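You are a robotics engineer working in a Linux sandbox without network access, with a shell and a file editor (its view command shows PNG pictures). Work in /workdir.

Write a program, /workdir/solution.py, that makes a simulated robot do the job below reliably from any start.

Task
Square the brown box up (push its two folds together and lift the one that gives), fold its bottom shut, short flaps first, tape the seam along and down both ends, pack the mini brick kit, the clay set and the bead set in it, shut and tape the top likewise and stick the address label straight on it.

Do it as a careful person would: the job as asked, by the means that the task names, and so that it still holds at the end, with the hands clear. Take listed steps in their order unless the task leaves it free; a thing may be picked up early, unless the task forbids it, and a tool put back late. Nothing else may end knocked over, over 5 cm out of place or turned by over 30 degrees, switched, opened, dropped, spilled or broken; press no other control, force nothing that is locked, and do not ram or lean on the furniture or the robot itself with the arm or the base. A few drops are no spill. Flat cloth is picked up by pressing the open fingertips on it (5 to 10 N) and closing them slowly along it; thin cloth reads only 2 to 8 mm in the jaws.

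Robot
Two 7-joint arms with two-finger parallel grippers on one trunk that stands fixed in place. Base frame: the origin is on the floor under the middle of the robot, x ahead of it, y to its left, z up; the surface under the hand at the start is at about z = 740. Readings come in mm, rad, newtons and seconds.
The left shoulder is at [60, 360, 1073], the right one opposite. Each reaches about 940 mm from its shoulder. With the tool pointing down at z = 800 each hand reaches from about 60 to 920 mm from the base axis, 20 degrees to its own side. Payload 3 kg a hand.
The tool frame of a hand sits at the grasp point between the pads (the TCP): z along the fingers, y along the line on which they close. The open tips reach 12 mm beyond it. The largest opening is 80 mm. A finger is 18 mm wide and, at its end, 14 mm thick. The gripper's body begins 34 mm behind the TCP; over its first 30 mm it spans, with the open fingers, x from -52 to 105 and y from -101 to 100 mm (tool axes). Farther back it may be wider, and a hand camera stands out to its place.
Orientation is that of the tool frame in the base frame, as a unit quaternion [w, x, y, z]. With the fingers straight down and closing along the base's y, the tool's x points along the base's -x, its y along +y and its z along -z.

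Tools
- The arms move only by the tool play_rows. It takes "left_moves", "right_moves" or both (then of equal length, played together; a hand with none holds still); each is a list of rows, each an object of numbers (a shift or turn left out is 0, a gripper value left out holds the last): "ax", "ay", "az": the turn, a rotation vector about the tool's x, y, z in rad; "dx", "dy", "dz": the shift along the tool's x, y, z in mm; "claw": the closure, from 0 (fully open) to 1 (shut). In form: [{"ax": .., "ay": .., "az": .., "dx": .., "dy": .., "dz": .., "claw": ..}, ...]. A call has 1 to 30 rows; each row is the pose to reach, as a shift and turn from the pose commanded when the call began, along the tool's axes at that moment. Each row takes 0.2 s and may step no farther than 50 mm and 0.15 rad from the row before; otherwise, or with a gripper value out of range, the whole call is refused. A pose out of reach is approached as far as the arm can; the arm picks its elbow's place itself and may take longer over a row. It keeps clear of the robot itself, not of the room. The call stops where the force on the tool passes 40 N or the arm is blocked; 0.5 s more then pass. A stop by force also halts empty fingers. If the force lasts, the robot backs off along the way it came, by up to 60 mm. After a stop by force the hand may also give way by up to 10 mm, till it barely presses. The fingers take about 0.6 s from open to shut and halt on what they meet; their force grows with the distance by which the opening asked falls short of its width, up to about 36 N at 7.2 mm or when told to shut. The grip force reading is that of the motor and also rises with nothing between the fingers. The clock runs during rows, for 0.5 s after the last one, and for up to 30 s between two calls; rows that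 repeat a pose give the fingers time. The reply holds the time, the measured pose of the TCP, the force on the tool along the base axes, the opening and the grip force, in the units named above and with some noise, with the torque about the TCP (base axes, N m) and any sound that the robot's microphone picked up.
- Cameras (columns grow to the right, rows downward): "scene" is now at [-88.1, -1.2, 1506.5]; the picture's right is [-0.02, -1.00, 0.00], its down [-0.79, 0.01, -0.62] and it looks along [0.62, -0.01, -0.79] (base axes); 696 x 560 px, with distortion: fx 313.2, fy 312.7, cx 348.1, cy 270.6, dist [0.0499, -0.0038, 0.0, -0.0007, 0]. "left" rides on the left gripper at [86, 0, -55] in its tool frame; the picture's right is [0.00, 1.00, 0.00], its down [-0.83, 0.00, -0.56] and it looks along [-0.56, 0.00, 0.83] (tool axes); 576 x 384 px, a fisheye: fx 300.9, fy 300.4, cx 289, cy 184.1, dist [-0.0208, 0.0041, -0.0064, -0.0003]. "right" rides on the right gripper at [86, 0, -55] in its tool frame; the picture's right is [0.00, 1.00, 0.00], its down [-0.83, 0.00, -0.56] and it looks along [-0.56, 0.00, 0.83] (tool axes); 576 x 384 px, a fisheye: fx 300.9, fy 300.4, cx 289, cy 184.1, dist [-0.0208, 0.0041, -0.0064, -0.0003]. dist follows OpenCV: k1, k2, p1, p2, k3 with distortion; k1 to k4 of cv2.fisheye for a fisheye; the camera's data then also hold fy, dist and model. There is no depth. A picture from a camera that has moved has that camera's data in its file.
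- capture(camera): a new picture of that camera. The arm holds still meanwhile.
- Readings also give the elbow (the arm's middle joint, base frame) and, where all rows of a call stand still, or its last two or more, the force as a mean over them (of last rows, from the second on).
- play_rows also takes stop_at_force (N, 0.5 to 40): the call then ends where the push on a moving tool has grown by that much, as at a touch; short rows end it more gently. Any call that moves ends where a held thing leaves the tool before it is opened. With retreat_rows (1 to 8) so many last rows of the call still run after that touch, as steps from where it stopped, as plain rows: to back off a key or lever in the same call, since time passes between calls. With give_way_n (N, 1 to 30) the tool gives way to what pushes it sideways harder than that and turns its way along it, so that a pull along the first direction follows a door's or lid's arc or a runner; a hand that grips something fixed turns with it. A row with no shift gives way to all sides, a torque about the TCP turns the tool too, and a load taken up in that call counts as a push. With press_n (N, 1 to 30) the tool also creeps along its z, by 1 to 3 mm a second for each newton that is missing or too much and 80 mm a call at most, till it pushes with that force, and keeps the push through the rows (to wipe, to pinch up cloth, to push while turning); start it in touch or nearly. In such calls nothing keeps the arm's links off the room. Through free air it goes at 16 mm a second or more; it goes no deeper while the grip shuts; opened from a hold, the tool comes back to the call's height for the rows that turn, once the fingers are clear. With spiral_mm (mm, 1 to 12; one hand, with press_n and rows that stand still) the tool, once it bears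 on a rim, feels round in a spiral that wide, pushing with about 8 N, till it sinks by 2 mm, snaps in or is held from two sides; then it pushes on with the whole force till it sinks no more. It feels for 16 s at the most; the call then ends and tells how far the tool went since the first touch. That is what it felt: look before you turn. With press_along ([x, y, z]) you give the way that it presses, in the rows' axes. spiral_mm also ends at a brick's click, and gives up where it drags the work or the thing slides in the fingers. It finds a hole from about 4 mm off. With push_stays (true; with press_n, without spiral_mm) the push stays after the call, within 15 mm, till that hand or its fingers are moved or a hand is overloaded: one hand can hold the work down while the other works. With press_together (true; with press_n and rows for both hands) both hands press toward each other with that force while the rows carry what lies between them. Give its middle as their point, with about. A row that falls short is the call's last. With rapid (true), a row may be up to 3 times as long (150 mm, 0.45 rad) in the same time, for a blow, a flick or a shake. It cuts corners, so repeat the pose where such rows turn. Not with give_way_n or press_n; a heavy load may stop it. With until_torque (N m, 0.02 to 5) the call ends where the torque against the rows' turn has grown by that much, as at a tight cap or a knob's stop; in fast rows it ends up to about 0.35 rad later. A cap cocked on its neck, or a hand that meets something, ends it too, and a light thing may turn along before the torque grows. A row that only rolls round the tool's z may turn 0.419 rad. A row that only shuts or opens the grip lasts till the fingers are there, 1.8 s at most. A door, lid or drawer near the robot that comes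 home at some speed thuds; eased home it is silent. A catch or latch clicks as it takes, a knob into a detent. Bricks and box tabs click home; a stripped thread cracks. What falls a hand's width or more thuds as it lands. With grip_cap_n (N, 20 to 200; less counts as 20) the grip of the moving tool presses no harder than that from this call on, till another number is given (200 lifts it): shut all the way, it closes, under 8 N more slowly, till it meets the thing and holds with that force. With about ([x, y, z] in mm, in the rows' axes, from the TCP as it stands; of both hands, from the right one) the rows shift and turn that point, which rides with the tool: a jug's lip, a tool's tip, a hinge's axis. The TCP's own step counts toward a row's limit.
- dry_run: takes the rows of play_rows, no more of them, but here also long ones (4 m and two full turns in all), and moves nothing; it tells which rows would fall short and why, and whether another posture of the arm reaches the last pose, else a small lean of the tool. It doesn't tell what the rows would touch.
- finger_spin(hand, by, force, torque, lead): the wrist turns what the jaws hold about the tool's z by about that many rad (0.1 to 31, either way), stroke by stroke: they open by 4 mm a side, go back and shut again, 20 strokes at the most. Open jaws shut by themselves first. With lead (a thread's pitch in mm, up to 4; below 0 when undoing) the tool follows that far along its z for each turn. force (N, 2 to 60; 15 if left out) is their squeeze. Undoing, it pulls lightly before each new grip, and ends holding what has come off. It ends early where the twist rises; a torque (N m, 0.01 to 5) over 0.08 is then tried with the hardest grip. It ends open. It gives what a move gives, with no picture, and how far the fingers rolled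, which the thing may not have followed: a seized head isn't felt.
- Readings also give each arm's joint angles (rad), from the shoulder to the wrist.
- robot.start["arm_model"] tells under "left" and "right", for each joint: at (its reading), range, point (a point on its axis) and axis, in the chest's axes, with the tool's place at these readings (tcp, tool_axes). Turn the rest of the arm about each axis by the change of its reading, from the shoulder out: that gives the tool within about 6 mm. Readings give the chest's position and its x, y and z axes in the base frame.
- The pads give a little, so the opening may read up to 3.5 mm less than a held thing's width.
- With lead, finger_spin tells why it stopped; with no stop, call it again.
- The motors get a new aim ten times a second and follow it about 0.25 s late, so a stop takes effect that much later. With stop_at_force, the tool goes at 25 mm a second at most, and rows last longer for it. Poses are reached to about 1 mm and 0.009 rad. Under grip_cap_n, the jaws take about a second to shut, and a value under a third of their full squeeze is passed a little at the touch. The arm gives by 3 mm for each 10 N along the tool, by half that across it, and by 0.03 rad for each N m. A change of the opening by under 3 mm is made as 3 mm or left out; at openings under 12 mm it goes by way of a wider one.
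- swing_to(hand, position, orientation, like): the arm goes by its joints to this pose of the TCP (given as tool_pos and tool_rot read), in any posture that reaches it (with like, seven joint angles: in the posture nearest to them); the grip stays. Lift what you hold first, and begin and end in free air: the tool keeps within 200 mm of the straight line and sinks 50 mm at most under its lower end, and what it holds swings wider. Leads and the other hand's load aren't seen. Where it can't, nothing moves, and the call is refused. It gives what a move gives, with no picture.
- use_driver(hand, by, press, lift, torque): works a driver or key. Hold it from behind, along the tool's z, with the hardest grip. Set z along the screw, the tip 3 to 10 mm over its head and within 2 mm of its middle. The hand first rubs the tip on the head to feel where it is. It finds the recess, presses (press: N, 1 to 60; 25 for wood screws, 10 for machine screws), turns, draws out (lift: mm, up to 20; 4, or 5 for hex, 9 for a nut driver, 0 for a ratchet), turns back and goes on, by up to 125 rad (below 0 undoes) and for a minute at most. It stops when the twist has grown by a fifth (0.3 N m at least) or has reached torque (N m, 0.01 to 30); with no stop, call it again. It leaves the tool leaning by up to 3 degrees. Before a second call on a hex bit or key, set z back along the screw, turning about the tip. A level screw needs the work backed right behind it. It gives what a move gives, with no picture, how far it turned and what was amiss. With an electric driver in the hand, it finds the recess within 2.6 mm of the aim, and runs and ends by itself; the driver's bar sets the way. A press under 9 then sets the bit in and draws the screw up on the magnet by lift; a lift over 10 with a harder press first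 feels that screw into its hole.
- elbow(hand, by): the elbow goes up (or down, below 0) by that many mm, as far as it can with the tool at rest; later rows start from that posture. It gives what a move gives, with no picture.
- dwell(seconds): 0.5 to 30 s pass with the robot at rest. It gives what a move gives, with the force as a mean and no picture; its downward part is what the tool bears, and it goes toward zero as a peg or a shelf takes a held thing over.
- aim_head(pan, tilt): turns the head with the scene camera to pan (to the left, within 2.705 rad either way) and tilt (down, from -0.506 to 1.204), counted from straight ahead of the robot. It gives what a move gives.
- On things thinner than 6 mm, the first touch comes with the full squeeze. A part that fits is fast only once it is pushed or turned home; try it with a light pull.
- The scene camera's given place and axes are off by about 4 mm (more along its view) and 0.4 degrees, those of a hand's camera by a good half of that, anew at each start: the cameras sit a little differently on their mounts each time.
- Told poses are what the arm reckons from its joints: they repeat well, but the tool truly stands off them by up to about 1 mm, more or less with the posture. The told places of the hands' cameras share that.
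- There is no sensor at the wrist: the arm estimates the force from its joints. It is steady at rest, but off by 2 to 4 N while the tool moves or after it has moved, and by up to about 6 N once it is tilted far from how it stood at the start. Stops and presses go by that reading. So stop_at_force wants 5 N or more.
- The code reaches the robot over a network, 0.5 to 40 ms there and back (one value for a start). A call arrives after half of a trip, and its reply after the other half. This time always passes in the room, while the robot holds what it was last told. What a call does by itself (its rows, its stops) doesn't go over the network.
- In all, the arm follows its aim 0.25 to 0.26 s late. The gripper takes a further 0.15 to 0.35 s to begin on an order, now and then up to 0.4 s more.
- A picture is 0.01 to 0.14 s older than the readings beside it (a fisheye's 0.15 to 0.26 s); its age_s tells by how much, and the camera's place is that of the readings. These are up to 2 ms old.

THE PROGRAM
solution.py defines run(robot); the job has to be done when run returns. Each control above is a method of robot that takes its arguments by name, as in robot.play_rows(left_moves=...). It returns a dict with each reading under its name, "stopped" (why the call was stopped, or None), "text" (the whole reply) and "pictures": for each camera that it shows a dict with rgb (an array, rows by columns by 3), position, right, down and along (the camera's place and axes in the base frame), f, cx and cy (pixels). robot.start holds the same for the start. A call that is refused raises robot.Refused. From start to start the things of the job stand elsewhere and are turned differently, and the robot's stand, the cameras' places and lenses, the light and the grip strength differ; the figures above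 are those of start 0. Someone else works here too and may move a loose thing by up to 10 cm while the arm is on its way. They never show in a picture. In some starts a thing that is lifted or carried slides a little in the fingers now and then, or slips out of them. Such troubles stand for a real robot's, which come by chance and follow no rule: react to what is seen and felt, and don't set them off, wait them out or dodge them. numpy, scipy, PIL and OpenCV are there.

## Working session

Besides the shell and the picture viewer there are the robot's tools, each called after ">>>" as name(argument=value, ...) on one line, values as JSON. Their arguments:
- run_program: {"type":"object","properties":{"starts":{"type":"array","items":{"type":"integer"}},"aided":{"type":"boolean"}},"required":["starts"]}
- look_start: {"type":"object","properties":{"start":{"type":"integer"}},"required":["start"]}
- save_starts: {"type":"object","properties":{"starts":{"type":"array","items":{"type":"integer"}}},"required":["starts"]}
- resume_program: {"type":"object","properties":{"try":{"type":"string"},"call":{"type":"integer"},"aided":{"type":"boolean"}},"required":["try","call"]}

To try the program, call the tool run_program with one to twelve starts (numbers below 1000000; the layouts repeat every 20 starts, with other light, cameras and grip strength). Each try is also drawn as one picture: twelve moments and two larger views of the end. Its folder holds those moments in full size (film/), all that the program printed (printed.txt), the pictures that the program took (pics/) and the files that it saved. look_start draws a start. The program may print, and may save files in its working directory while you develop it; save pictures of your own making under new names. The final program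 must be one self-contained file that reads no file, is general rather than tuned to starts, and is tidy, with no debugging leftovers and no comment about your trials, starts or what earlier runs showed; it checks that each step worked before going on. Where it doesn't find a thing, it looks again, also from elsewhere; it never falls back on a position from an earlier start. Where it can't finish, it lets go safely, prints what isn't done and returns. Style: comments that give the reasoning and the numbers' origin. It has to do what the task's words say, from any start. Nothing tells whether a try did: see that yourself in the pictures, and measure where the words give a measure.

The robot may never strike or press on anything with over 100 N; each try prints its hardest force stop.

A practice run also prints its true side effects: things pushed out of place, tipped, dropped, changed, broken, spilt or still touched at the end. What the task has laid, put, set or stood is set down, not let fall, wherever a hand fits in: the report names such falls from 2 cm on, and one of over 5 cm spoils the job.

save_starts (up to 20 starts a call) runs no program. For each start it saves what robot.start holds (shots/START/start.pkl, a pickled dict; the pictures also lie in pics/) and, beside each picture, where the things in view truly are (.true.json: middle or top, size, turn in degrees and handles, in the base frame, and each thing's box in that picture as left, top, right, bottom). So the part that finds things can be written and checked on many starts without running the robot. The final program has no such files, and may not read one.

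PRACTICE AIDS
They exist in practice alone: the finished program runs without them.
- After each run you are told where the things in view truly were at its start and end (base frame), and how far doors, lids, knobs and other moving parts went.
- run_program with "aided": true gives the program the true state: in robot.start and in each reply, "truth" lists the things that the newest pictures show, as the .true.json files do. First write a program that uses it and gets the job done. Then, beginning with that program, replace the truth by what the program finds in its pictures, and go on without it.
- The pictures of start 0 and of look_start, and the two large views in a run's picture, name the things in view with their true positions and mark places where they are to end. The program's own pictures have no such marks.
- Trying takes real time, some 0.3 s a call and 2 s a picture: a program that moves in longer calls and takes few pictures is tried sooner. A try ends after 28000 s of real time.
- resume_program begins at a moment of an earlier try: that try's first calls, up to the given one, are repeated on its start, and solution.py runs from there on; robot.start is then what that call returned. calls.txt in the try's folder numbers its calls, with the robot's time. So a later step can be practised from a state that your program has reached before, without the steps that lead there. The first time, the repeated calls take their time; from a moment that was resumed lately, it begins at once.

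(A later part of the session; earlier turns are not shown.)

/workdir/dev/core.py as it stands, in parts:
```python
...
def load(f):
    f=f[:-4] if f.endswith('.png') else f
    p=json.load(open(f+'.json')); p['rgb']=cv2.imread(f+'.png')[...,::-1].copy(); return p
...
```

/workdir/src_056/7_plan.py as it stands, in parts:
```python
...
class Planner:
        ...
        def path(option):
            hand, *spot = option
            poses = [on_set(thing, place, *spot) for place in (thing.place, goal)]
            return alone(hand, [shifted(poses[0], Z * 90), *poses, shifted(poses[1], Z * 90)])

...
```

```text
truly, at the end (base frame, mm): brown box middle [509.0, -183.0, 792.0], turned -111.0 degrees; address label middle [388.0, -135.0, 845.0], turned 160.0 degrees; brown box left top flap middle [456.0, -80.0, 839.0], turned to 89.9 degrees (shut 90.0, open 0.0); brown box right top flap middle [398.0, -227.0, 839.0], turned to 89.9 degrees (shut 90.0, open 0.0); brown box left wall middle [471.0, -40.0, 792.0], turned to 88.6 degrees (shut 90.0, open 0.0); brown box front top flap middle [469.0, -167.0, 843.0], turned to 90.2 degrees (shut 90.0, open 0.0); brown box right wall middle [383.0, -267.0, 792.0], turned to 88.6 degrees (shut 90.0, open 0.0); brown box back top flap middle [386.0, -140.0, 843.0], turned to 90.2 degrees (shut 90.0, open 0.0); label feeder middle [596.0, 170.0, 777.0], turned -90.0 degrees; red tape gun middle [477.0, -548.0, 769.0], turned 11.0 degrees; brown box back wall middle [345.0, -124.0, 792.0], turned to 91.4 degrees (shut 90.0, open 0.0)
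truly, parts that move: brown box back wall turns from 90 (shut) to 0 (open) degrees: 178 at the start, 45 to 178 on the way, 91.4 at the end; brown box back top flap turns from 90 (shut) to 0 (open) degrees: 0 at the start, -83.4 to 90.3 on the way, 90.2 at the end; brown box front top flap turns from 90 (shut) to 0 (open) degrees: 0 at the start, -83 to 90.5 on the way, 90.2 at the end; brown box left wall turns from 90 (shut) to 0 (open) degrees: 2 at the start, 2 to 135 on the way, 88.6 at the end; brown box left top flap turns from 90 (shut) to 0 (open) degrees: 0 at the start, 0 to 120.5 on the way, 89.9 at the end; brown box back bottom flap turns from 90 (shut) to 0 (open) degrees: 0 at the start, 0 to 90.5 on the way, 90 at the end; brown box front bottom flap turns from 90 (shut) to 0 (open) degrees: 0 at the start, 0 to 90.4 on the way, 90 at the end; brown box left bottom flap turns from 90 (shut) to 0 (open) degrees: 0 at the start, 0 to 163.5 on the way, 89.7 at the end
Could not pack the clay set: the clay set is not seen in the box.
The box is packed, taped and labelled.

start 122: the program ran to its end; ended at 871 s after 721 calls; force stops 0; side effects: none; picture: runs/072_start122/film.png
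truly, at the start (base frame, mm): brown box middle [465.0, -77.0, 742.0], turned -67.0 degrees; mini brick kit middle [387.0, 266.0, 760.0], turned -78.0 degrees; brown box inside top [424.0, -94.0, 828.0], turned -67.0 degrees; clay set middle [476.0, 159.0, 760.0], turned 91.0 degrees; bead set middle [718.0, -201.0, 757.0], turned 91.0 degrees; address label middle [573.0, 281.0, 815.0], turned -93.0 degrees; brown box back wall middle [531.0, -234.0, 752.0], turned to 178.0 degrees (shut 90.0, open 0.0); brown box back top flap middle [617.0, -198.0, 752.0], turned to 0.0 degrees (shut 90.0, open 0.0); red tape gun middle [535.0, -435.0, 769.0], turned 13.0 degrees; brown box back bottom flap middle [444.0, -270.0, 752.0], turned to 0.0 degrees (shut 90.0, open 0.0); label feeder middle [598.0, 280.0, 777.0], turned -93.0 degrees; brown box front top flap middle [552.0, -41.0, 742.0], turned to 0.0 degrees (shut 90.0, open 0.0); box leaflet middle [905.0, -122.0, 873.0], turned -78.0 degrees; brown box left top flap middle [534.0, -10.0, 749.0], turned to 0.0 degrees (shut 90.0, open 0.0); brown box left wall middle [451.0, -45.0, 749.0], turned to 2.0 degrees (shut 90.0, open 0.0); brown box front bottom flap middle [379.0, -113.0, 742.0], turned to 0.0 degrees (shut 90.0, open 0.0)
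truly, at the end (base frame, mm): brown box middle [505.0, -177.0, 792.0], turned -112.0 degrees; address label middle [376.0, -134.0, 845.0], turned 157.0 degrees; brown box left top flap middle [454.0, -73.0, 839.0], turned to 89.9 degrees (shut 90.0, open 0.0); brown box right top flap middle [393.0, -218.0, 839.0], turned to 89.9 degrees (shut 90.0, open 0.0); brown box left wall middle [469.0, -33.0, 792.0], turned to 88.7 degrees (shut 90.0, open 0.0); brown box front top flap middle [465.0, -161.0, 843.0], turned to 90.1 degrees (shut 90.0, open 0.0); red tape gun middle [529.0, -429.0, 769.0], turned 14.0 degrees; brown box right wall middle [378.0, -259.0, 792.0], turned to 88.7 degrees (shut 90.0, open 0.0); brown box back top flap middle [383.0, -131.0, 843.0], turned to 90.2 degrees (shut 90.0, open 0.0); label feeder middle [598.0, 280.0, 777.0], turned -93.0 degrees; brown box back wall middle [342.0, -115.0, 792.0], turned to 91.3 degrees (shut 90.0, open 0.0)
truly, parts that move: brown box back wall turns from 90 (shut) to 0 (open) degrees: 178 at the start, 45.3 to 178 on the way, 91.3 at the end; brown box back top flap turns from 90 (shut) to 0 (open) degrees: 0 at the start, -82.8 to 90.3 on the way, 90.2 at the end; brown box back bottom flap turns from 90 (shut) to 0 (open) degrees: 0 at the start, 0 to 90.5 on the way, 90 at the end; brown box front top flap turns from 90 (shut) to 0 (open) degrees: 0 at the start, -81.2 to 90.5 on the way, 90.1 at the end; brown box left top flap turns from 90 (shut) to 0 (open) degrees: 0 at the start, -0.1 to 120.9 on the way, 89.9 at the end; brown box left wall turns from 90 (shut) to 0 (open) degrees: 2 at the start, 2 to 134.7 on the way, 88.7 at the end; brown box front bottom flap turns from 90 (shut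) to 0 (open) degrees: 0 at the start, 0 to 90.4 on the way, 90.2 at the end; brown box left bottom flap turns from 90 (shut) to 0 (open) degrees: 0 at the start, 0 to 164.5 on the way, 89.7 at the end
Could not square the box up: stopped in row 7 (left hand): the held thing left the tool; the commanded pose is now the measured one.
The box is packed, taped and labelled.

start 124: the program ran to its end; ended at 867 s after 735 calls; force stops 0; side effects: none; picture: runs/072_start124/film.png
truly, at the start (base frame, mm): brown box middle [492.0, -159.0, 742.0], turned -87.0 degrees; mini brick kit middle [485.0, 158.0, 760.0], turned -93.0 degrees; brown box inside top [447.0, -162.0, 828.0], turned -87.0 degrees; clay set middle [589.0, 257.0, 760.0], turned 79.0 degrees; bead set middle [775.0, -167.0, 757.0], turned -148.0 degrees; address label middle [647.0, 69.0, 815.0], turned -76.0 degrees; label feeder middle [672.0, 76.0, 777.0], turned -76.0 degrees; brown box back wall middle [500.0, -329.0, 752.0], turned to 178.0 degrees (shut 90.0, open 0.0); brown box back top flap middle [594.0, -325.0, 752.0], turned to 0.0 degrees (shut 90.0, open 0.0); brown box front top flap middle [586.0, -155.0, 742.0], turned to 0.0 degrees (shut 90.0, open 0.0); brown box left wall middle [490.0, -124.0, 749.0], turned to 2.0 degrees (shut 90.0, open 0.0); brown box left top flap middle [580.0, -120.0, 749.0], turned to 0.0 degrees (shut 90.0, open 0.0); brown box back bottom flap middle [407.0, -334.0, 752.0], turned to 0.0 degrees (shut 90.0, open 0.0); brown box front bottom flap middle [398.0, -164.0, 742.0], turned to 0.0 degrees (shut 90.0, open 0.0); brown box left bottom flap middle [400.0, -129.0, 749.0], turned to 0.0 degrees (shut 90.0, open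 0.0); red tape gun middle [679.0, -551.0, 769.0], turned 14.0 degrees
truly, at the end (base frame, mm): brown box middle [540.0, -181.0, 792.0], turned -112.0 degrees; address label middle [415.0, -140.0, 845.0], turned 159.0 degrees; brown box left top flap middle [489.0, -79.0, 839.0], turned to 89.9 degrees (shut 90.0, open 0.0); brown box right top flap middle [428.0, -224.0, 839.0], turned to 89.9 degrees (shut 90.0, open 0.0); brown box left wall middle [504.0, -38.0, 792.0], turned to 88.1 degrees (shut 90.0, open 0.0); brown box front top flap middle [500.0, -165.0, 843.0], turned to 90.1 degrees (shut 90.0, open 0.0); brown box right wall middle [413.0, -265.0, 792.0], turned to 88.1 degrees (shut 90.0, open 0.0); brown box back top flap middle [417.0, -138.0, 843.0], turned to 90.1 degrees (shut 90.0, open 0.0); label feeder middle [672.0, 76.0, 777.0], turned -76.0 degrees; brown box back wall middle [377.0, -122.0, 792.0], turned to 91.9 degrees (shut 90.0, open 0.0); red tape gun middle [669.0, -560.0, 769.0], turned 23.0 degrees
truly, parts that move: brown box back wall turns from 90 (shut) to 0 (open) degrees: 178 at the start, 45.4 to 178 on the way, 91.9 at the end; brown box back top flap turns from 90 (shut) to 0 (open) degrees: 0 at the start, -82.7 to 90.3 on the way, 90.1 at the end; brown box front top flap turns from 90 (shut) to 0 (open) degrees: 0 at the start, -81.4 to 90.4 on the way, 90.1 at the end; brown box left wall turns from 90 (shut) to 0 (open) degrees: 2 at the start, 2 to 134.6 on the way, 88.1 at the end; brown box left top flap turns from 90 (shut) to 0 (open) degrees: 0 at the start, 0 to 120.4 on the way, 89.9 at the end; brown box back bottom flap turns from 90 (shut) to 0 (open) degrees: 0 at the start, 0 to 90.4 on the way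, 90 at the end; brown box front bottom flap turns from 90 (shut) to 0 (open) degrees: 0 at the start, 0 to 90.4 on the way, 90 at the end; brown box left bottom flap turns from 90 (shut) to 0 (open) degrees: 0 at the start, 0 to 163 on the way, 89.7 at the end
Could not shut and tape the top: stopped in row 5 (right hand): the held thing left the tool; the commanded pose is now the measured one.
The box is packed, taped and labelled.
```

```bash
cd /workdir && ls runs/072_start113 runs/072_start113/film; wc -l runs/072_start113/calls.txt; grep -n -i "left the tool\|thud\|stopped" runs/072_start1*/calls.txt | cut -c1-220 | head -30; sed -n 1,5p runs/072_start113/calls.txt | cut -c1-300; cat dev/mont.py
```

```text
runs/072_start113:
calls.txt
film
film.png
pics
printed.txt
solution.py

runs/072_start113/film:
00_0s.png
01_42s.png
02_112s.png
03_165s.png
04_294s.png
05_393s.png
06_464s.png
07_523s.png
08_589s.png
09_706s.png
10_830s.png
11_830s.png
672 runs/072_start113/calls.txt
1 1.3 s aim_head
2 2.6 s play_rows
3 4.2 s play_rows
4 4.2 s dry_run
5 4.2 s capture
import sys,cv2,numpy as np
# mont.py out cols scale [rot] files...
out,cols,sc=sys.argv[1],int(sys.argv[2]),float(sys.argv[3]); fs=sys.argv[4:]
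rot=fs[0]=='rot'
if rot: fs=fs[1:]
ims=[]
for f in fs:
    im=cv2.imread(f)
    if rot: im=im[::-1,::-1].copy()
    im=cv2.resize(im,None,fx=sc,fy=sc,interpolation=cv2.INTER_CUBIC if sc>1 else cv2.INTER_AREA)
    cv2.putText(im,f.split('/')[-1],(3,14),0,.5,(0,255,255),1); ims.append(im)
H=max(i.shape[0] for i in ims);W=max(i.shape[1] for i in ims)
ims=[np.pad(i,((0,H-i.shape[0]),(0,W-i.shape[1]),(0,0))) for i in ims]
while len(ims)%cols: ims.append(np.zeros_like(ims[0]))
cv2.imwrite(out,np.vstack([np.hstack(ims[i:i+cols]) for i in range(0,len(ims),cols)]))
```

View /workdir/runs/072_start113/film.png

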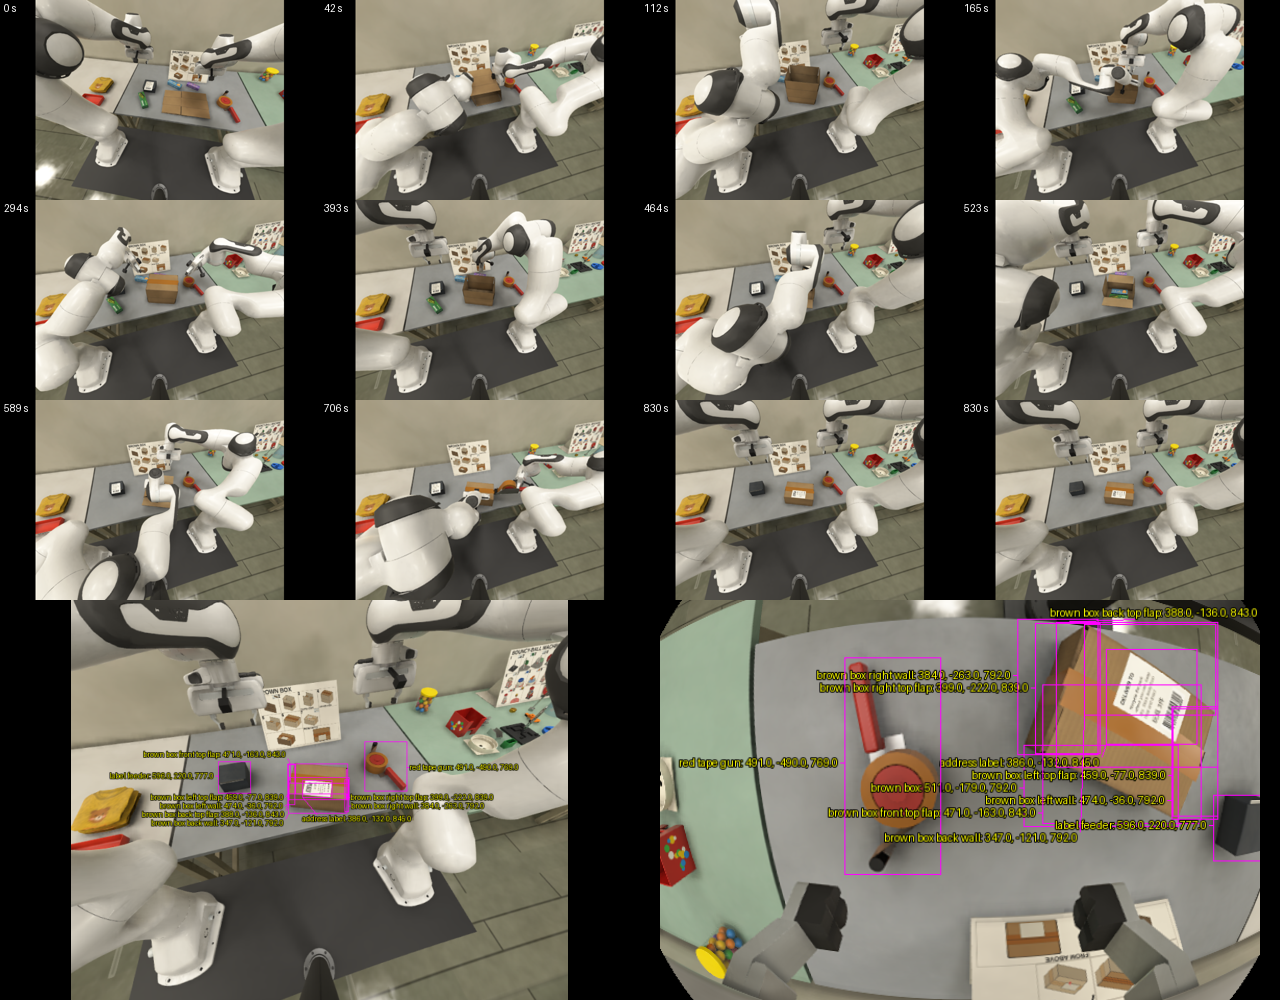

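```bash
cd /workdir && awk '$2>455 && $2<535' runs/072_start113/calls.txt | tr '\n' ';' | sed 's/ s / /g; s/play_rows/p/g'; echo; ls runs/072_start113/pics | grep png | tr '\n' ' '; grep -n "def into_box" -A22 src/5_paths.py; grep -n "^SETS" -B3 -A12 src/*.py; grep -n "def holds" -A22 src/4_things.py
```

```text
374 456.7 p;375 458.5 p;376 459.6 p;377 463.7 p;378 463.8 capture;379 463.8 capture;380 465.7 p;381 468.3 p;382 469.1 p;383 469.8 p;384 470.5 p;385 471.2 p;386 471.9 p;387 472.7 p;388 473.4 p;389 474.1 p;390 475.8 p;391 477.3 p;392 477.3 capture;393 478.9 p;394 481.3 p;395 481.3 dry_run;396 481.3 capture;397 481.4 capture;398 481.5 capture;399 483.9 p;400 489.3 swing_to;401 490.2 p;402 490.2 dry_run;403 492.1 p;404 492.2 capture;405 492.2 capture;406 495.2 p;407 495.2 capture;408 497.5 p;409 499.4 p;410 500.5 p;411 504.0 p;412 504.0 capture;413 504.1 capture;414 505.9 p;415 507.1 p;416 508.6 dwell;417 510.1 p;418 511.4 p;419 511.4 capture;420 513.0 p;421 515.1 swing_to;422 520.9 swing_to;423 523.0 p;424 523.0 dry_run;425 523.0 capture;426 523.1 capture;427 523.2 capture;428 526.4 p;429 526.4 dry_run;430 528.3 p;431 528.3 capture;432 528.4 capture;433 531.4 p;434 531.4 capture;435 533.9 p;
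000_left.png 000_right.png 000_scene.png 005_scene.png 006_left.png 007_right.png 010_scene.png 011_left.png 012_right.png 019_scene.png 020_left.png 021_right.png 075_scene.png 076_left.png 077_right.png 085_scene.png 086_left.png 087_right.png 108_scene.png 109_left.png 110_right.png 114_scene.png 115_left.png 116_right.png 126_scene.png 127_left.png 128_right.png 139_scene.png 140_left.png 141_right.png 163_scene.png 164_right.png 169_right.png 266_right.png 274_scene.png 275_left.png 276_right.png 296_scene.png 297_left.png 298_right.png 304_scene.png 305_left.png 306_right.png 328_scene.png 329_left.png 330_right.png 340_scene.png 341_left.png 342_right.png 351_scene.png 352_left.png 353_right.png 357_scene.png 358_right.png 360_right.png 383_scene.png 384_left.png 385_right.png 394_scene.png 395_left.png 396_right.png 399_scene.png 400_left.png 401_right.png 407_scene.png 408_left.png 410_left.png 415_scene.png 416_left.png 429_left.png 433_scene.png 434_left.png 435_right.png 441_scene.png 442_right.png 444_right.png 449_scene.png 450_right.png 456_right.png 462_scene.png 463_left.png 464_right.png 468_scene.png 469_right.png 471_right.png 476_scene.png 477_right.png 489_right.png 493_scene.png 494_left.png 495_right.png 499_scene.png 500_left.png 501_right.png 509_scene.png 510_left.png 511_right.png 520_scene.png 521_left.png 522_right.png 545_scene.png 546_right.png 551_right.png 642_right.png 649_scene.png 650_left.png 651_right.png 652_scene.png 653_left.png 654_right.png 660_left.png 665_left.png 709_scene.png 710_left.png 711_right.png 712_scene.png 713_left.png 714_right.png 320:def into_box(box, name, grasp, end, height):
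321-    """The hand that holds a set `height` over the place where it lets go.
322-
323-    The gripper's body is wider than the box, so the two big sets are lowered till it meets the rim.
324-    They go side by side, with the hand rolled by 7 degrees so that the body's inner end dips into the
325-    box.  The small one goes across on top, between the ends of the short flaps, with the body inside.
326-    """
327-    if name == "bead set":
328-        return vec(*box.place[:2], TABLE + 2 * BOARD + 40 + height) + grasp[0], lean(end * box.v)
329-    side = -1 if name == "brick kit" else 1
330-    return box.top + box.v * side * 28 + Z * (height - 42), turn(box.u, -7 * side) @ lean(end * box.u)
331-
332-
333-def gun_run(box):
334-    """The gun's way up the first end, along the seam and down the other end, roughly."""
335-    return [gun_pose(box, *stop) for stop in (
336-        (-165, -LEG, FIRST_PITCH), (-135, -LEG, FIRST_PITCH), (-135, 0, FIRST_PITCH), (-96, 12, 68), (-96, 12, 68),
337-        (123, 12, 40), (135, -10, LAST_PITCH), (135, -LEG, LAST_PITCH), (140, -LEG, 55), (175, -LEG, 55))]
338-
339-
340-def taping(box, gun, lead=()):
341-    """Both hands till the gun is back in its place.
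342-
src/4_things.py-1-# ---------------------------------------------------------------------------------- the things
src/4_things.py-2-# The sets in the order of packing: colour, length, width, height.
src/4_things.py:3:SETS = {"brick kit": ("green", 170, 56, 40), "clay set": ("blue", 150, 52, 40), "bead set": ("purple", 130, 40, 34)}
src/4_things.py-4-LABEL_LENGTH, LABEL_WIDTH, FEEDER_HEIGHT = 114, 76, 75
src/4_things.py-5-
src/4_things.py-6-# The tape gun lies on its side, x from the handle to the roller.  Its handle and its roll's hub are red.
src/4_things.py-7-GUN_RED = [brick((-153, -25), (-26, -9), (14, 46)), drum(34, 7.5, 36, (54, 55))]
src/4_things.py-8-GUN_BODY = [brick((-153, -20), (-28, -6), (0, 47)), drum(34, 7.5, 55, (0, 58)), brick((60, 154), (-63, -15), (0, 56))]
src/4_things.py-9-GUN_GRIP = vec(-33, -17, 29)  # on the handle, so far forward that one finger touches the roll
src/4_things.py-10-GUN_ROLLER, ROLLER_RADIUS = vec(141.5, -50.5, 29), 12
src/4_things.py-11-
src/4_things.py-12-# The box: half its outer length, width and height, the board, and the flaps' length.
src/4_things.py-13-HALF_LONG, HALF_WIDE, HALF_HIGH, BOARD, FLAP = 123.5, 88.5, 52.75, 3.5, 86
src/4_things.py-14-SHORT_HINGE, LONG_HINGE = 47, 51  # heights of the flaps' creases over the box's middle
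src/4_things.py-15-FLAT_LONG, FLAT_WIDE = 205, 137   # half the outline of the box as it comes: two walls, of 240 and 170 mm inside
227:    def holds(self, thing, views):
228-        """Whether a good part of a set's top shows through the upright box's mouth, and next to none outside it."""
229-        mouth = self.top + brick((-HALF_WIDE, HALF_WIDE), (-HALF_LONG, HALF_LONG), (0,)) @ self.axes.T
230-        inside = outside = 0
231-        for view in views:
232-            area = view.mask(thing.colour) * (view.depth(self.centre) / view.FOCAL) ** 2
233-            near = view.silhouette([self.top + (mouth - self.top) * 1.5])
234-            inside += (area * view.silhouette([mouth])).sum()
235-            outside += (area * near * (1 - view.silhouette([mouth]))).sum()
236-        return inside > 0.2 * np.ptp(thing.shape[0], axis=0)[:2].prod() and outside < 0.1 * inside
237-
238-    def refit(self, views, spread=8.0, loose=4.0):
239-        """The box as the views show it, and how well it matches.  `loose` is the doubt in the flaps' angles."""
240-        def box(x):
241-            return Box(x[:3], self.tilt, x[4:], x[3])
242-
243-        masks = [cv2.morphologyEx(view.mask("brown"), cv2.MORPH_CLOSE, np.ones((3, 3), np.uint8)) for view in views]
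244-        x, match, doubt = fit(views, masks, lambda x: box(x).parts(), np.r_[self.place, self.skew, self.flaps],
245-                              np.r_[spread, spread, spread / 2, 2.0, np.broadcast_to(loose, 8)])
246-        return box(x), match * (doubt[:3].max() < 3)
247-
248-
249-class Obstacles:
```

```bash
cd /workdir/runs/072_start113/pics && python ../../../dev/mont.py /tmp/m.png 3 0.9 401_right.png 408_left.png 410_left.png 415_scene.png 416_left.png 429_left.png
```

```text
(no output)
```

View /tmp/m.png

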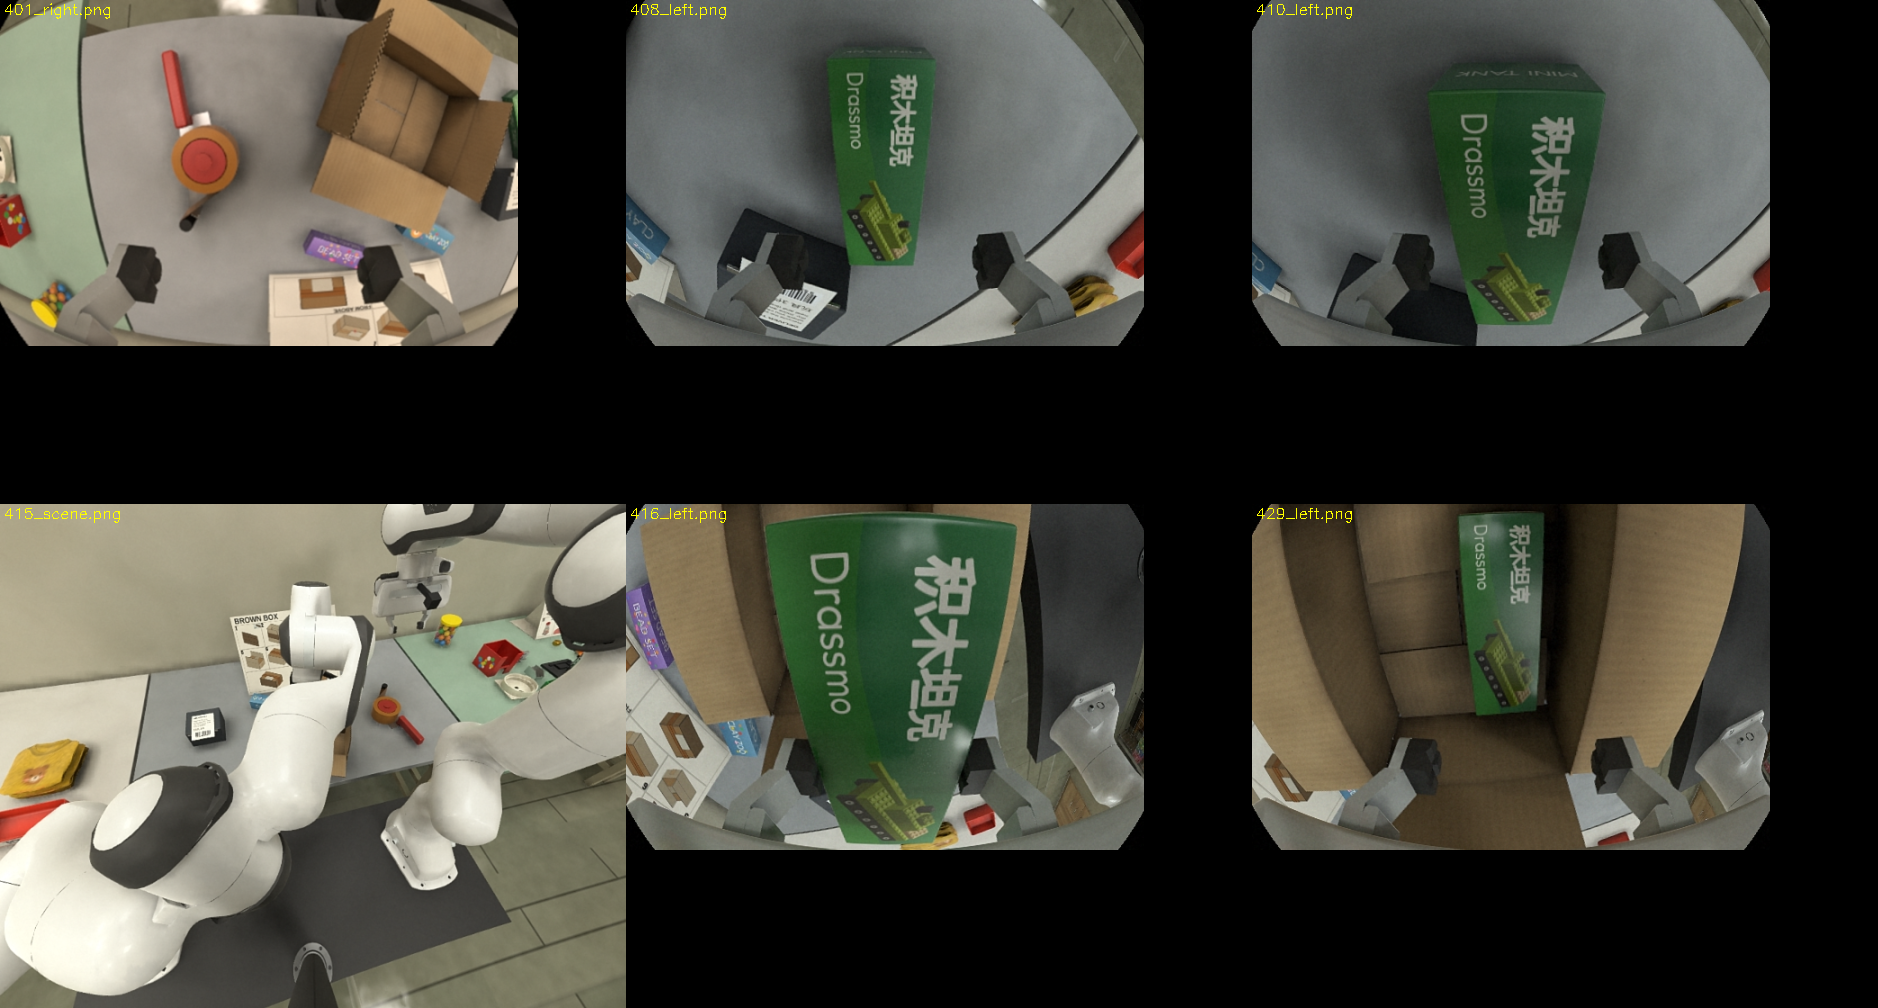

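```bash
cd /workdir/runs/072_start113/pics && python ../../../dev/mont.py /tmp/m.png 3 0.9 435_right.png 442_right.png 444_right.png 450_right.png 456_right.png 464_right.png; cat 450_right.json | head -c 600; grep -n "def grasp" -A45 /workdir/src/7_plan.py | head -90
```

```text
{"position": [480.6, -74.1, 1064.5], "right": [0.9249, -0.3599, 0.1231], "down": [-0.364, -0.7435, 0.5609], "along": [-0.1104, -0.5636, -0.8186], "f": 300.9, "cx": 289.0, "cy": 184.1, "fy": 300.4, "dist": [-0.0208, 0.0041, -0.0064, -0.0003], "model": "fisheye", "age_s": 0.165}187:    def grasp(self, thing, place, onward):
188-        """The best way to pick up a set at `place` and follow onward(grasp): (score, hand, grasp, paths).
189-
190-        The score is below 0 where the hand has no room or the arm no posture.
191-        """
192-        others, options = Obstacles(self.fixed), []
193-        for hand, end in itertools.product(HANDS, (1, -1)):
194-            grasp, room = set_grasp(thing, place, end, others)
195-            pose = grasp_at(place, grasp)
196-            path = [pose, raised(pose, 1010), *onward(grasp)]
197-            paths = Among(others, alone(hand, path + [self.rig.overhead(hand, path[-1])]))
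198-            options.append((min(self.ease(paths), 0.3, 0.3 * room / self.ROOM), hand, grasp, paths))
199-        return max(options, key=lambda option: option[0])
200-
201-    def freer_place(self, thing, onward):
202-        """The nearest place, a straight slide away, where a set can be picked up with ease; or None.
203-
204-        A hand that points down reaches 780 mm from its shoulder.
205-        """
206-        others, shoulders = Obstacles(self.fixed), [arm.points[1][:2] for arm in self.rig.arms.values()]
207-
208-        def block(place):
209-            return filling(placed(thing.shape, place), 15)
210-
211-        least = min(others.room(block(thing.place)), self.ROOM) - 1
212-        for shift in sorted(itertools.product(range(-160, 161, 20), range(-160, 161, 20), [0]), key=norm)[5:]:
213-            place = thing.place + shift
214-            if cdist([place[:2]], shoulders).min() < 780 and self.on_table(block(place)) \
215-                    and all(others.room(block(between)) > least for between in np.linspace(thing.place, place, 9)) \
216-                    and max(set_grasp(thing, place, end, others)[1] for end in (1, -1)) >= self.ROOM \
217-                    and self.grasp(thing, place, onward)[0] > self.EASY:
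218-                return place
219-        return None
220-
221-    def dragging(self, thing, goal, hand, *spot):
222-        """A hand's way down onto a set, along with it and up again."""
223-        poses = [on_set(thing, place, *spot) for place in (thing.place, goal)]
224-        return Among(Obstacles(self.fixed), alone(hand, [shifted(poses[0], Z * 90), *poses, shifted(poses[1], Z * 90)]))
225-
226-    def fingertips(self, thing, goal):
227-        """How a hand can bear on a set all the way to `goal`: (hand, along, orientation).  Leaning adds reach."""
228-        end, yaws = SETS[thing.name][1] / 2 - 10, sorted(range(-160, 181, 20), key=abs)
229-        options = ((hand, along, lean(-heading(yaw), -tip)) for along in (0, end, -end) for yaw in yaws
230-                   for tip in (2, 20, 40) for hand in HANDS)
231-        return self.pick(options, lambda option: sweep(self.dragging(thing, goal, *option), 8),
232-                         lambda option: [self.dragging(thing, goal, *option)])
```

View /tmp/m.png

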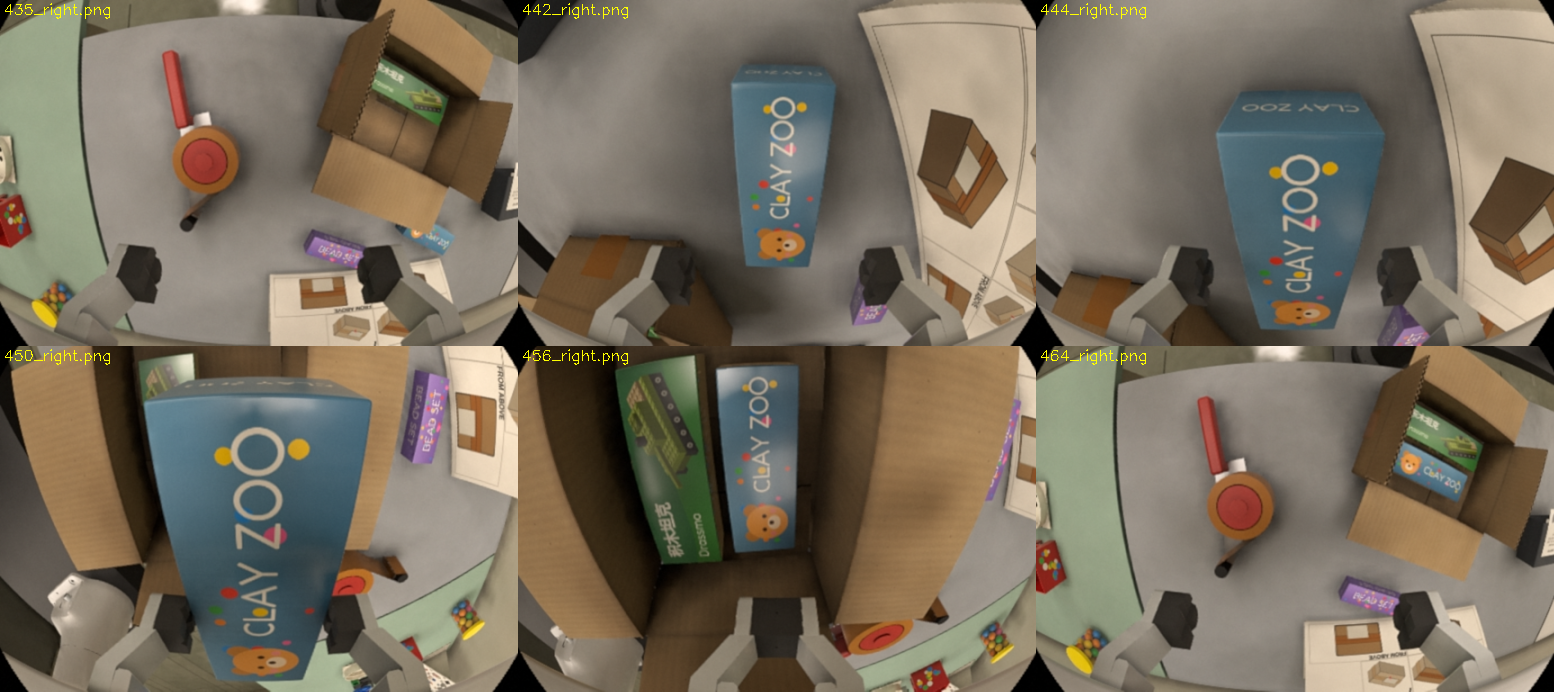

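```bash
cd /workdir && python - <<'E'
import glob,cv2,numpy as np,json,os
rows=[]
for d in sorted(glob.glob('runs/072_start*')):
    r=sorted(glob.glob(d+'/pics/*_right.png'),key=lambda f:int(os.path.basename(f).split('_')[0])); l=sorted(glob.glob(d+'/pics/*_left.png'),key=lambda f:int(os.path.basename(f).split('_')[0]))
    a=cv2.imread(r[-1])[0:260,270:576]; b=cv2.imread(l[-1])[0:260,20:326]
    im=np.hstack([a,b]); cv2.putText(im,d[-3:],(3,20),0,.7,(0,255,255),2); rows.append(im)
cv2.imwrite('/tmp/m.png',np.vstack([np.hstack(rows[i:i+3]) for i in range(0,12,3)]))
E
```

```text
(no output)
```

View /tmp/m.png

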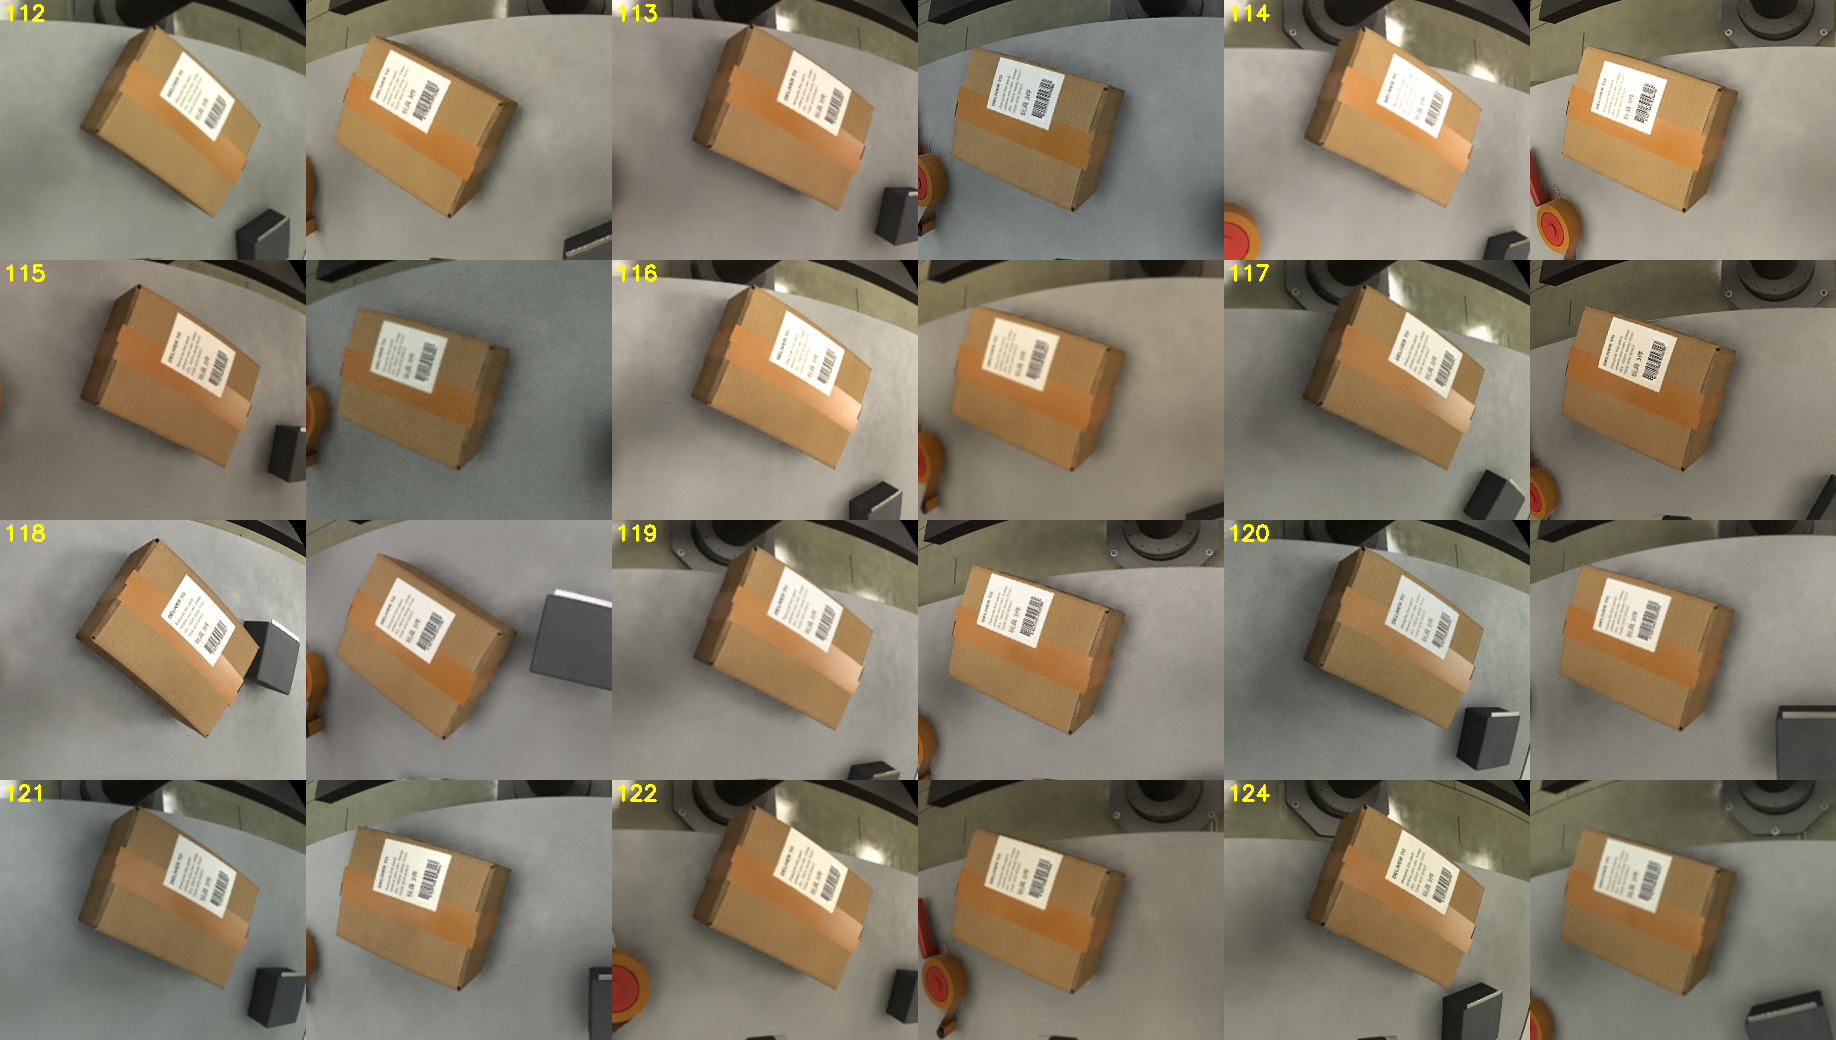

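```bash
cd /workdir && python - <<'E'
import glob,cv2,numpy as np,json,os
num=lambda f:int(os.path.basename(f).split('_')[0])
rows=[]
for d in sorted(glob.glob('runs/072_start*')):
    fs=sorted(glob.glob(d+'/pics/*.png'),key=num)
    # triples scene,left,right
    tri=[(a,b,c) for a,b,c in zip(fs,fs[1:],fs[2:]) if a.endswith('scene.png') and b.endswith('left.png') and c.endswith('right.png') and num(c)-num(a)==2]
    def purple(f):
        h=cv2.cvtColor(cv2.imread(f)[0:220,330:576],cv2.COLOR_BGR2HSV); return ((h[...,0]>122)&(h[...,0]<160)&(h[...,1]>60)).sum()
    def pos(f): return json.load(open(f[:-3]+'json'))['position']
    late=[t for t in tri if num(t[0])>400 and purple(t[2])>150]
    a=cv2.imread(late[-2][2] if len(late)>1 else late[-1][2])[0:260,270:576]
    # first triple after the longest early gap (bottom taping)
    early=[(num(b[0])-num(a_[0]),b) for a_,b in zip(tri,tri[1:]) if num(b[0])<420]
    t=max(early)[1]; nxt=tri[tri.index(t)+1]
    b=cv2.imread(nxt[0])[130:390,200:506]
    im=np.hstack([a,b]); cv2.putText(im,d[-3:],(3,20),0,.7,(0,255,255),2); rows.append(im)
cv2.imwrite('/tmp/m.png',np.vstack([np.hstack(rows[i:i+3]) for i in range(0,12,3)]))
E
```

```text
(no output)
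```

View /tmp/m.png

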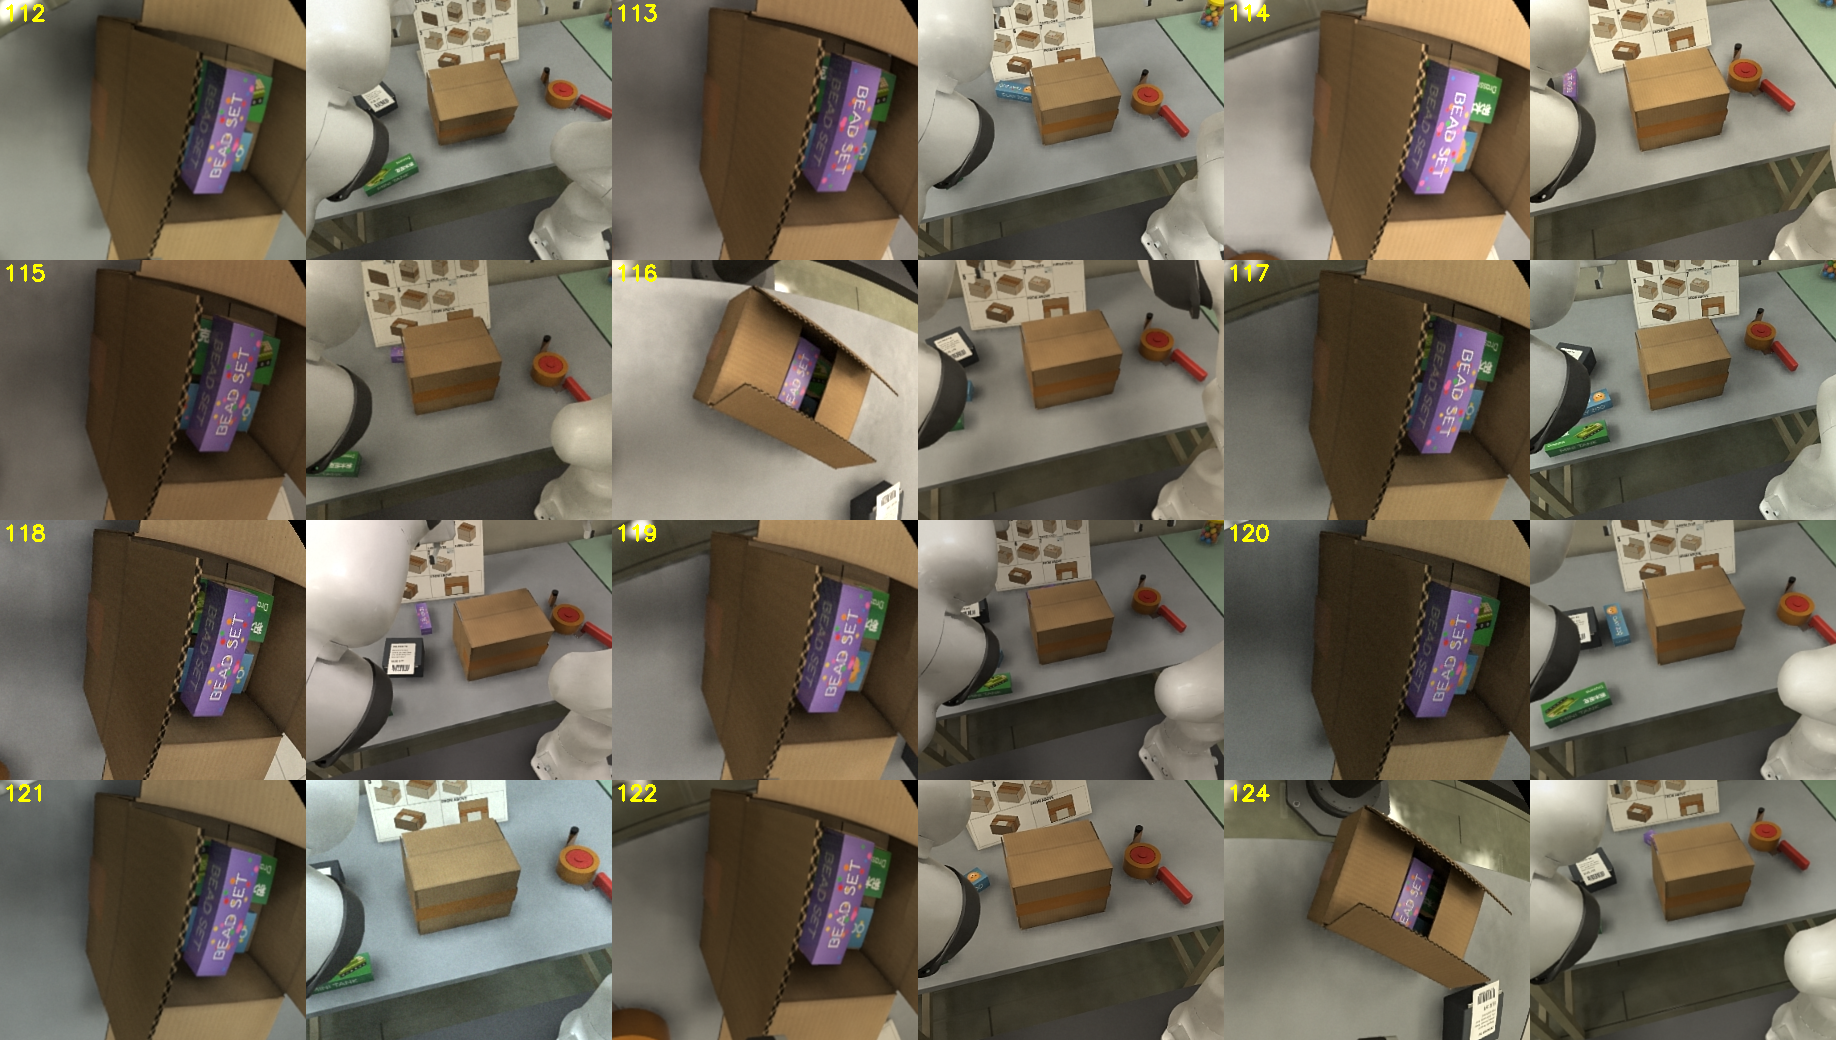

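```bash
cd /workdir && cat dev/dbg.py; cat dev/core.py | head -40; sed -n '/^    def aim_head/,$p' dev/mock.py | wc -l; wc dev/mock.py
```

```text
src=open('/workdir/dev/t5.py').read().rsplit("if __name__",1)[0]
exec(src)
e0=Rig.enter
def enter(s,paths,claw=None,hands=HANDS,staying=()):
    try: return e0(s,paths,claw,hands,staying)
    except Trouble:
        paths=paths[0] if isinstance(paths,list) else paths; above={h for h in hands if h in paths}
        print('enter fail',{h:[p[0].round() for p in v][:6] for h,v in paths.items()},{h:(s.aim[h][0].round(),s.joints(h).round(1)) for h in HANDS})
        print([round(float(c[0]),2) for c in s.choices(paths,above,staying)[:5]],{h:[round(float(c[0]),2) for c in s.choices({h:paths[h]})[:1]] for h in paths})
        raise
Rig.enter=enter
if os.environ.get('E'):
    c0=Rig.choices
    def choices(s,paths,entering=(),staying=()):
        r=c0(s,paths,entering,staying); st=stack()
        if any(w in ' '.join(st) for w in os.environ['E'].split(',')) and (entering or staying): print('   ',st,list(entering),list(staying),round(r[0][0],2),r[0][1])
        return r
    Rig.choices=choices
    p0=Planner.pick
    def pick(s,o,p,st):
        r=p0(s,o,p,st); print('   pick',stack(),[round(s.ease(x),2) for x in st(r)]); return r
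    Planner.pick=pick
for n in eval(sys.argv[1]): mockrun(n)
import glob,json,pickle,sys,os
for f in sorted(glob.glob('/workdir/src/[1-9]_*.py')): exec(compile(open(f).read(),f,'exec'))
np.set_printoptions(suppress=True,precision=1,linewidth=200)
def load(f):
    f=f[:-4] if f.endswith('.png') else f
    p=json.load(open(f+'.json')); p['rgb']=cv2.imread(f+'.png')[...,::-1].copy(); return p
def truths(n):
    T={}
    for f in glob.glob(f'/workdir/shots/{n}/pics/*.true.json'):
        for t in json.load(open(f))['things']: T[t['name']]=t
    return T
def tile(ims,cols):
    H=max(i.shape[0] for i in ims);W=max(i.shape[1] for i in ims)
    ims=[np.pad(i,((0,H-i.shape[0]+2),(0,W-i.shape[1]+2),(0,0))) for i in ims]
    while len(ims)%cols: ims.append(np.zeros_like(ims[0]))
    return np.vstack([np.hstack(ims[i:i+cols]) for i in range(0,len(ims),cols)])
def show(view,shapes=(),mask=None):
    h=view.hsv.copy(); h[...,0]%=360; im=np.clip(cv2.cvtColor(h,cv2.COLOR_HSV2BGR)*130,0,255).astype(np.uint8); im[~view.valid]//=3
    if mask is not None:
        cv2.drawContours(im,cv2.findContours(mask.astype(np.uint8),cv2.RETR_LIST,cv2.CHAIN_APPROX_NONE)[0],-1,(255,255,0),1)
    for parts in shapes:
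        w,n,_=outline(view,parts)
        for p in view.pixels(w@np.vstack(parts)): cv2.circle(im,tuple(np.round(p*4).astype(int).tolist()),3,(0,255,255),-1,shift=2)
    return im
1
  64  248 3880 dev/mock.py
```

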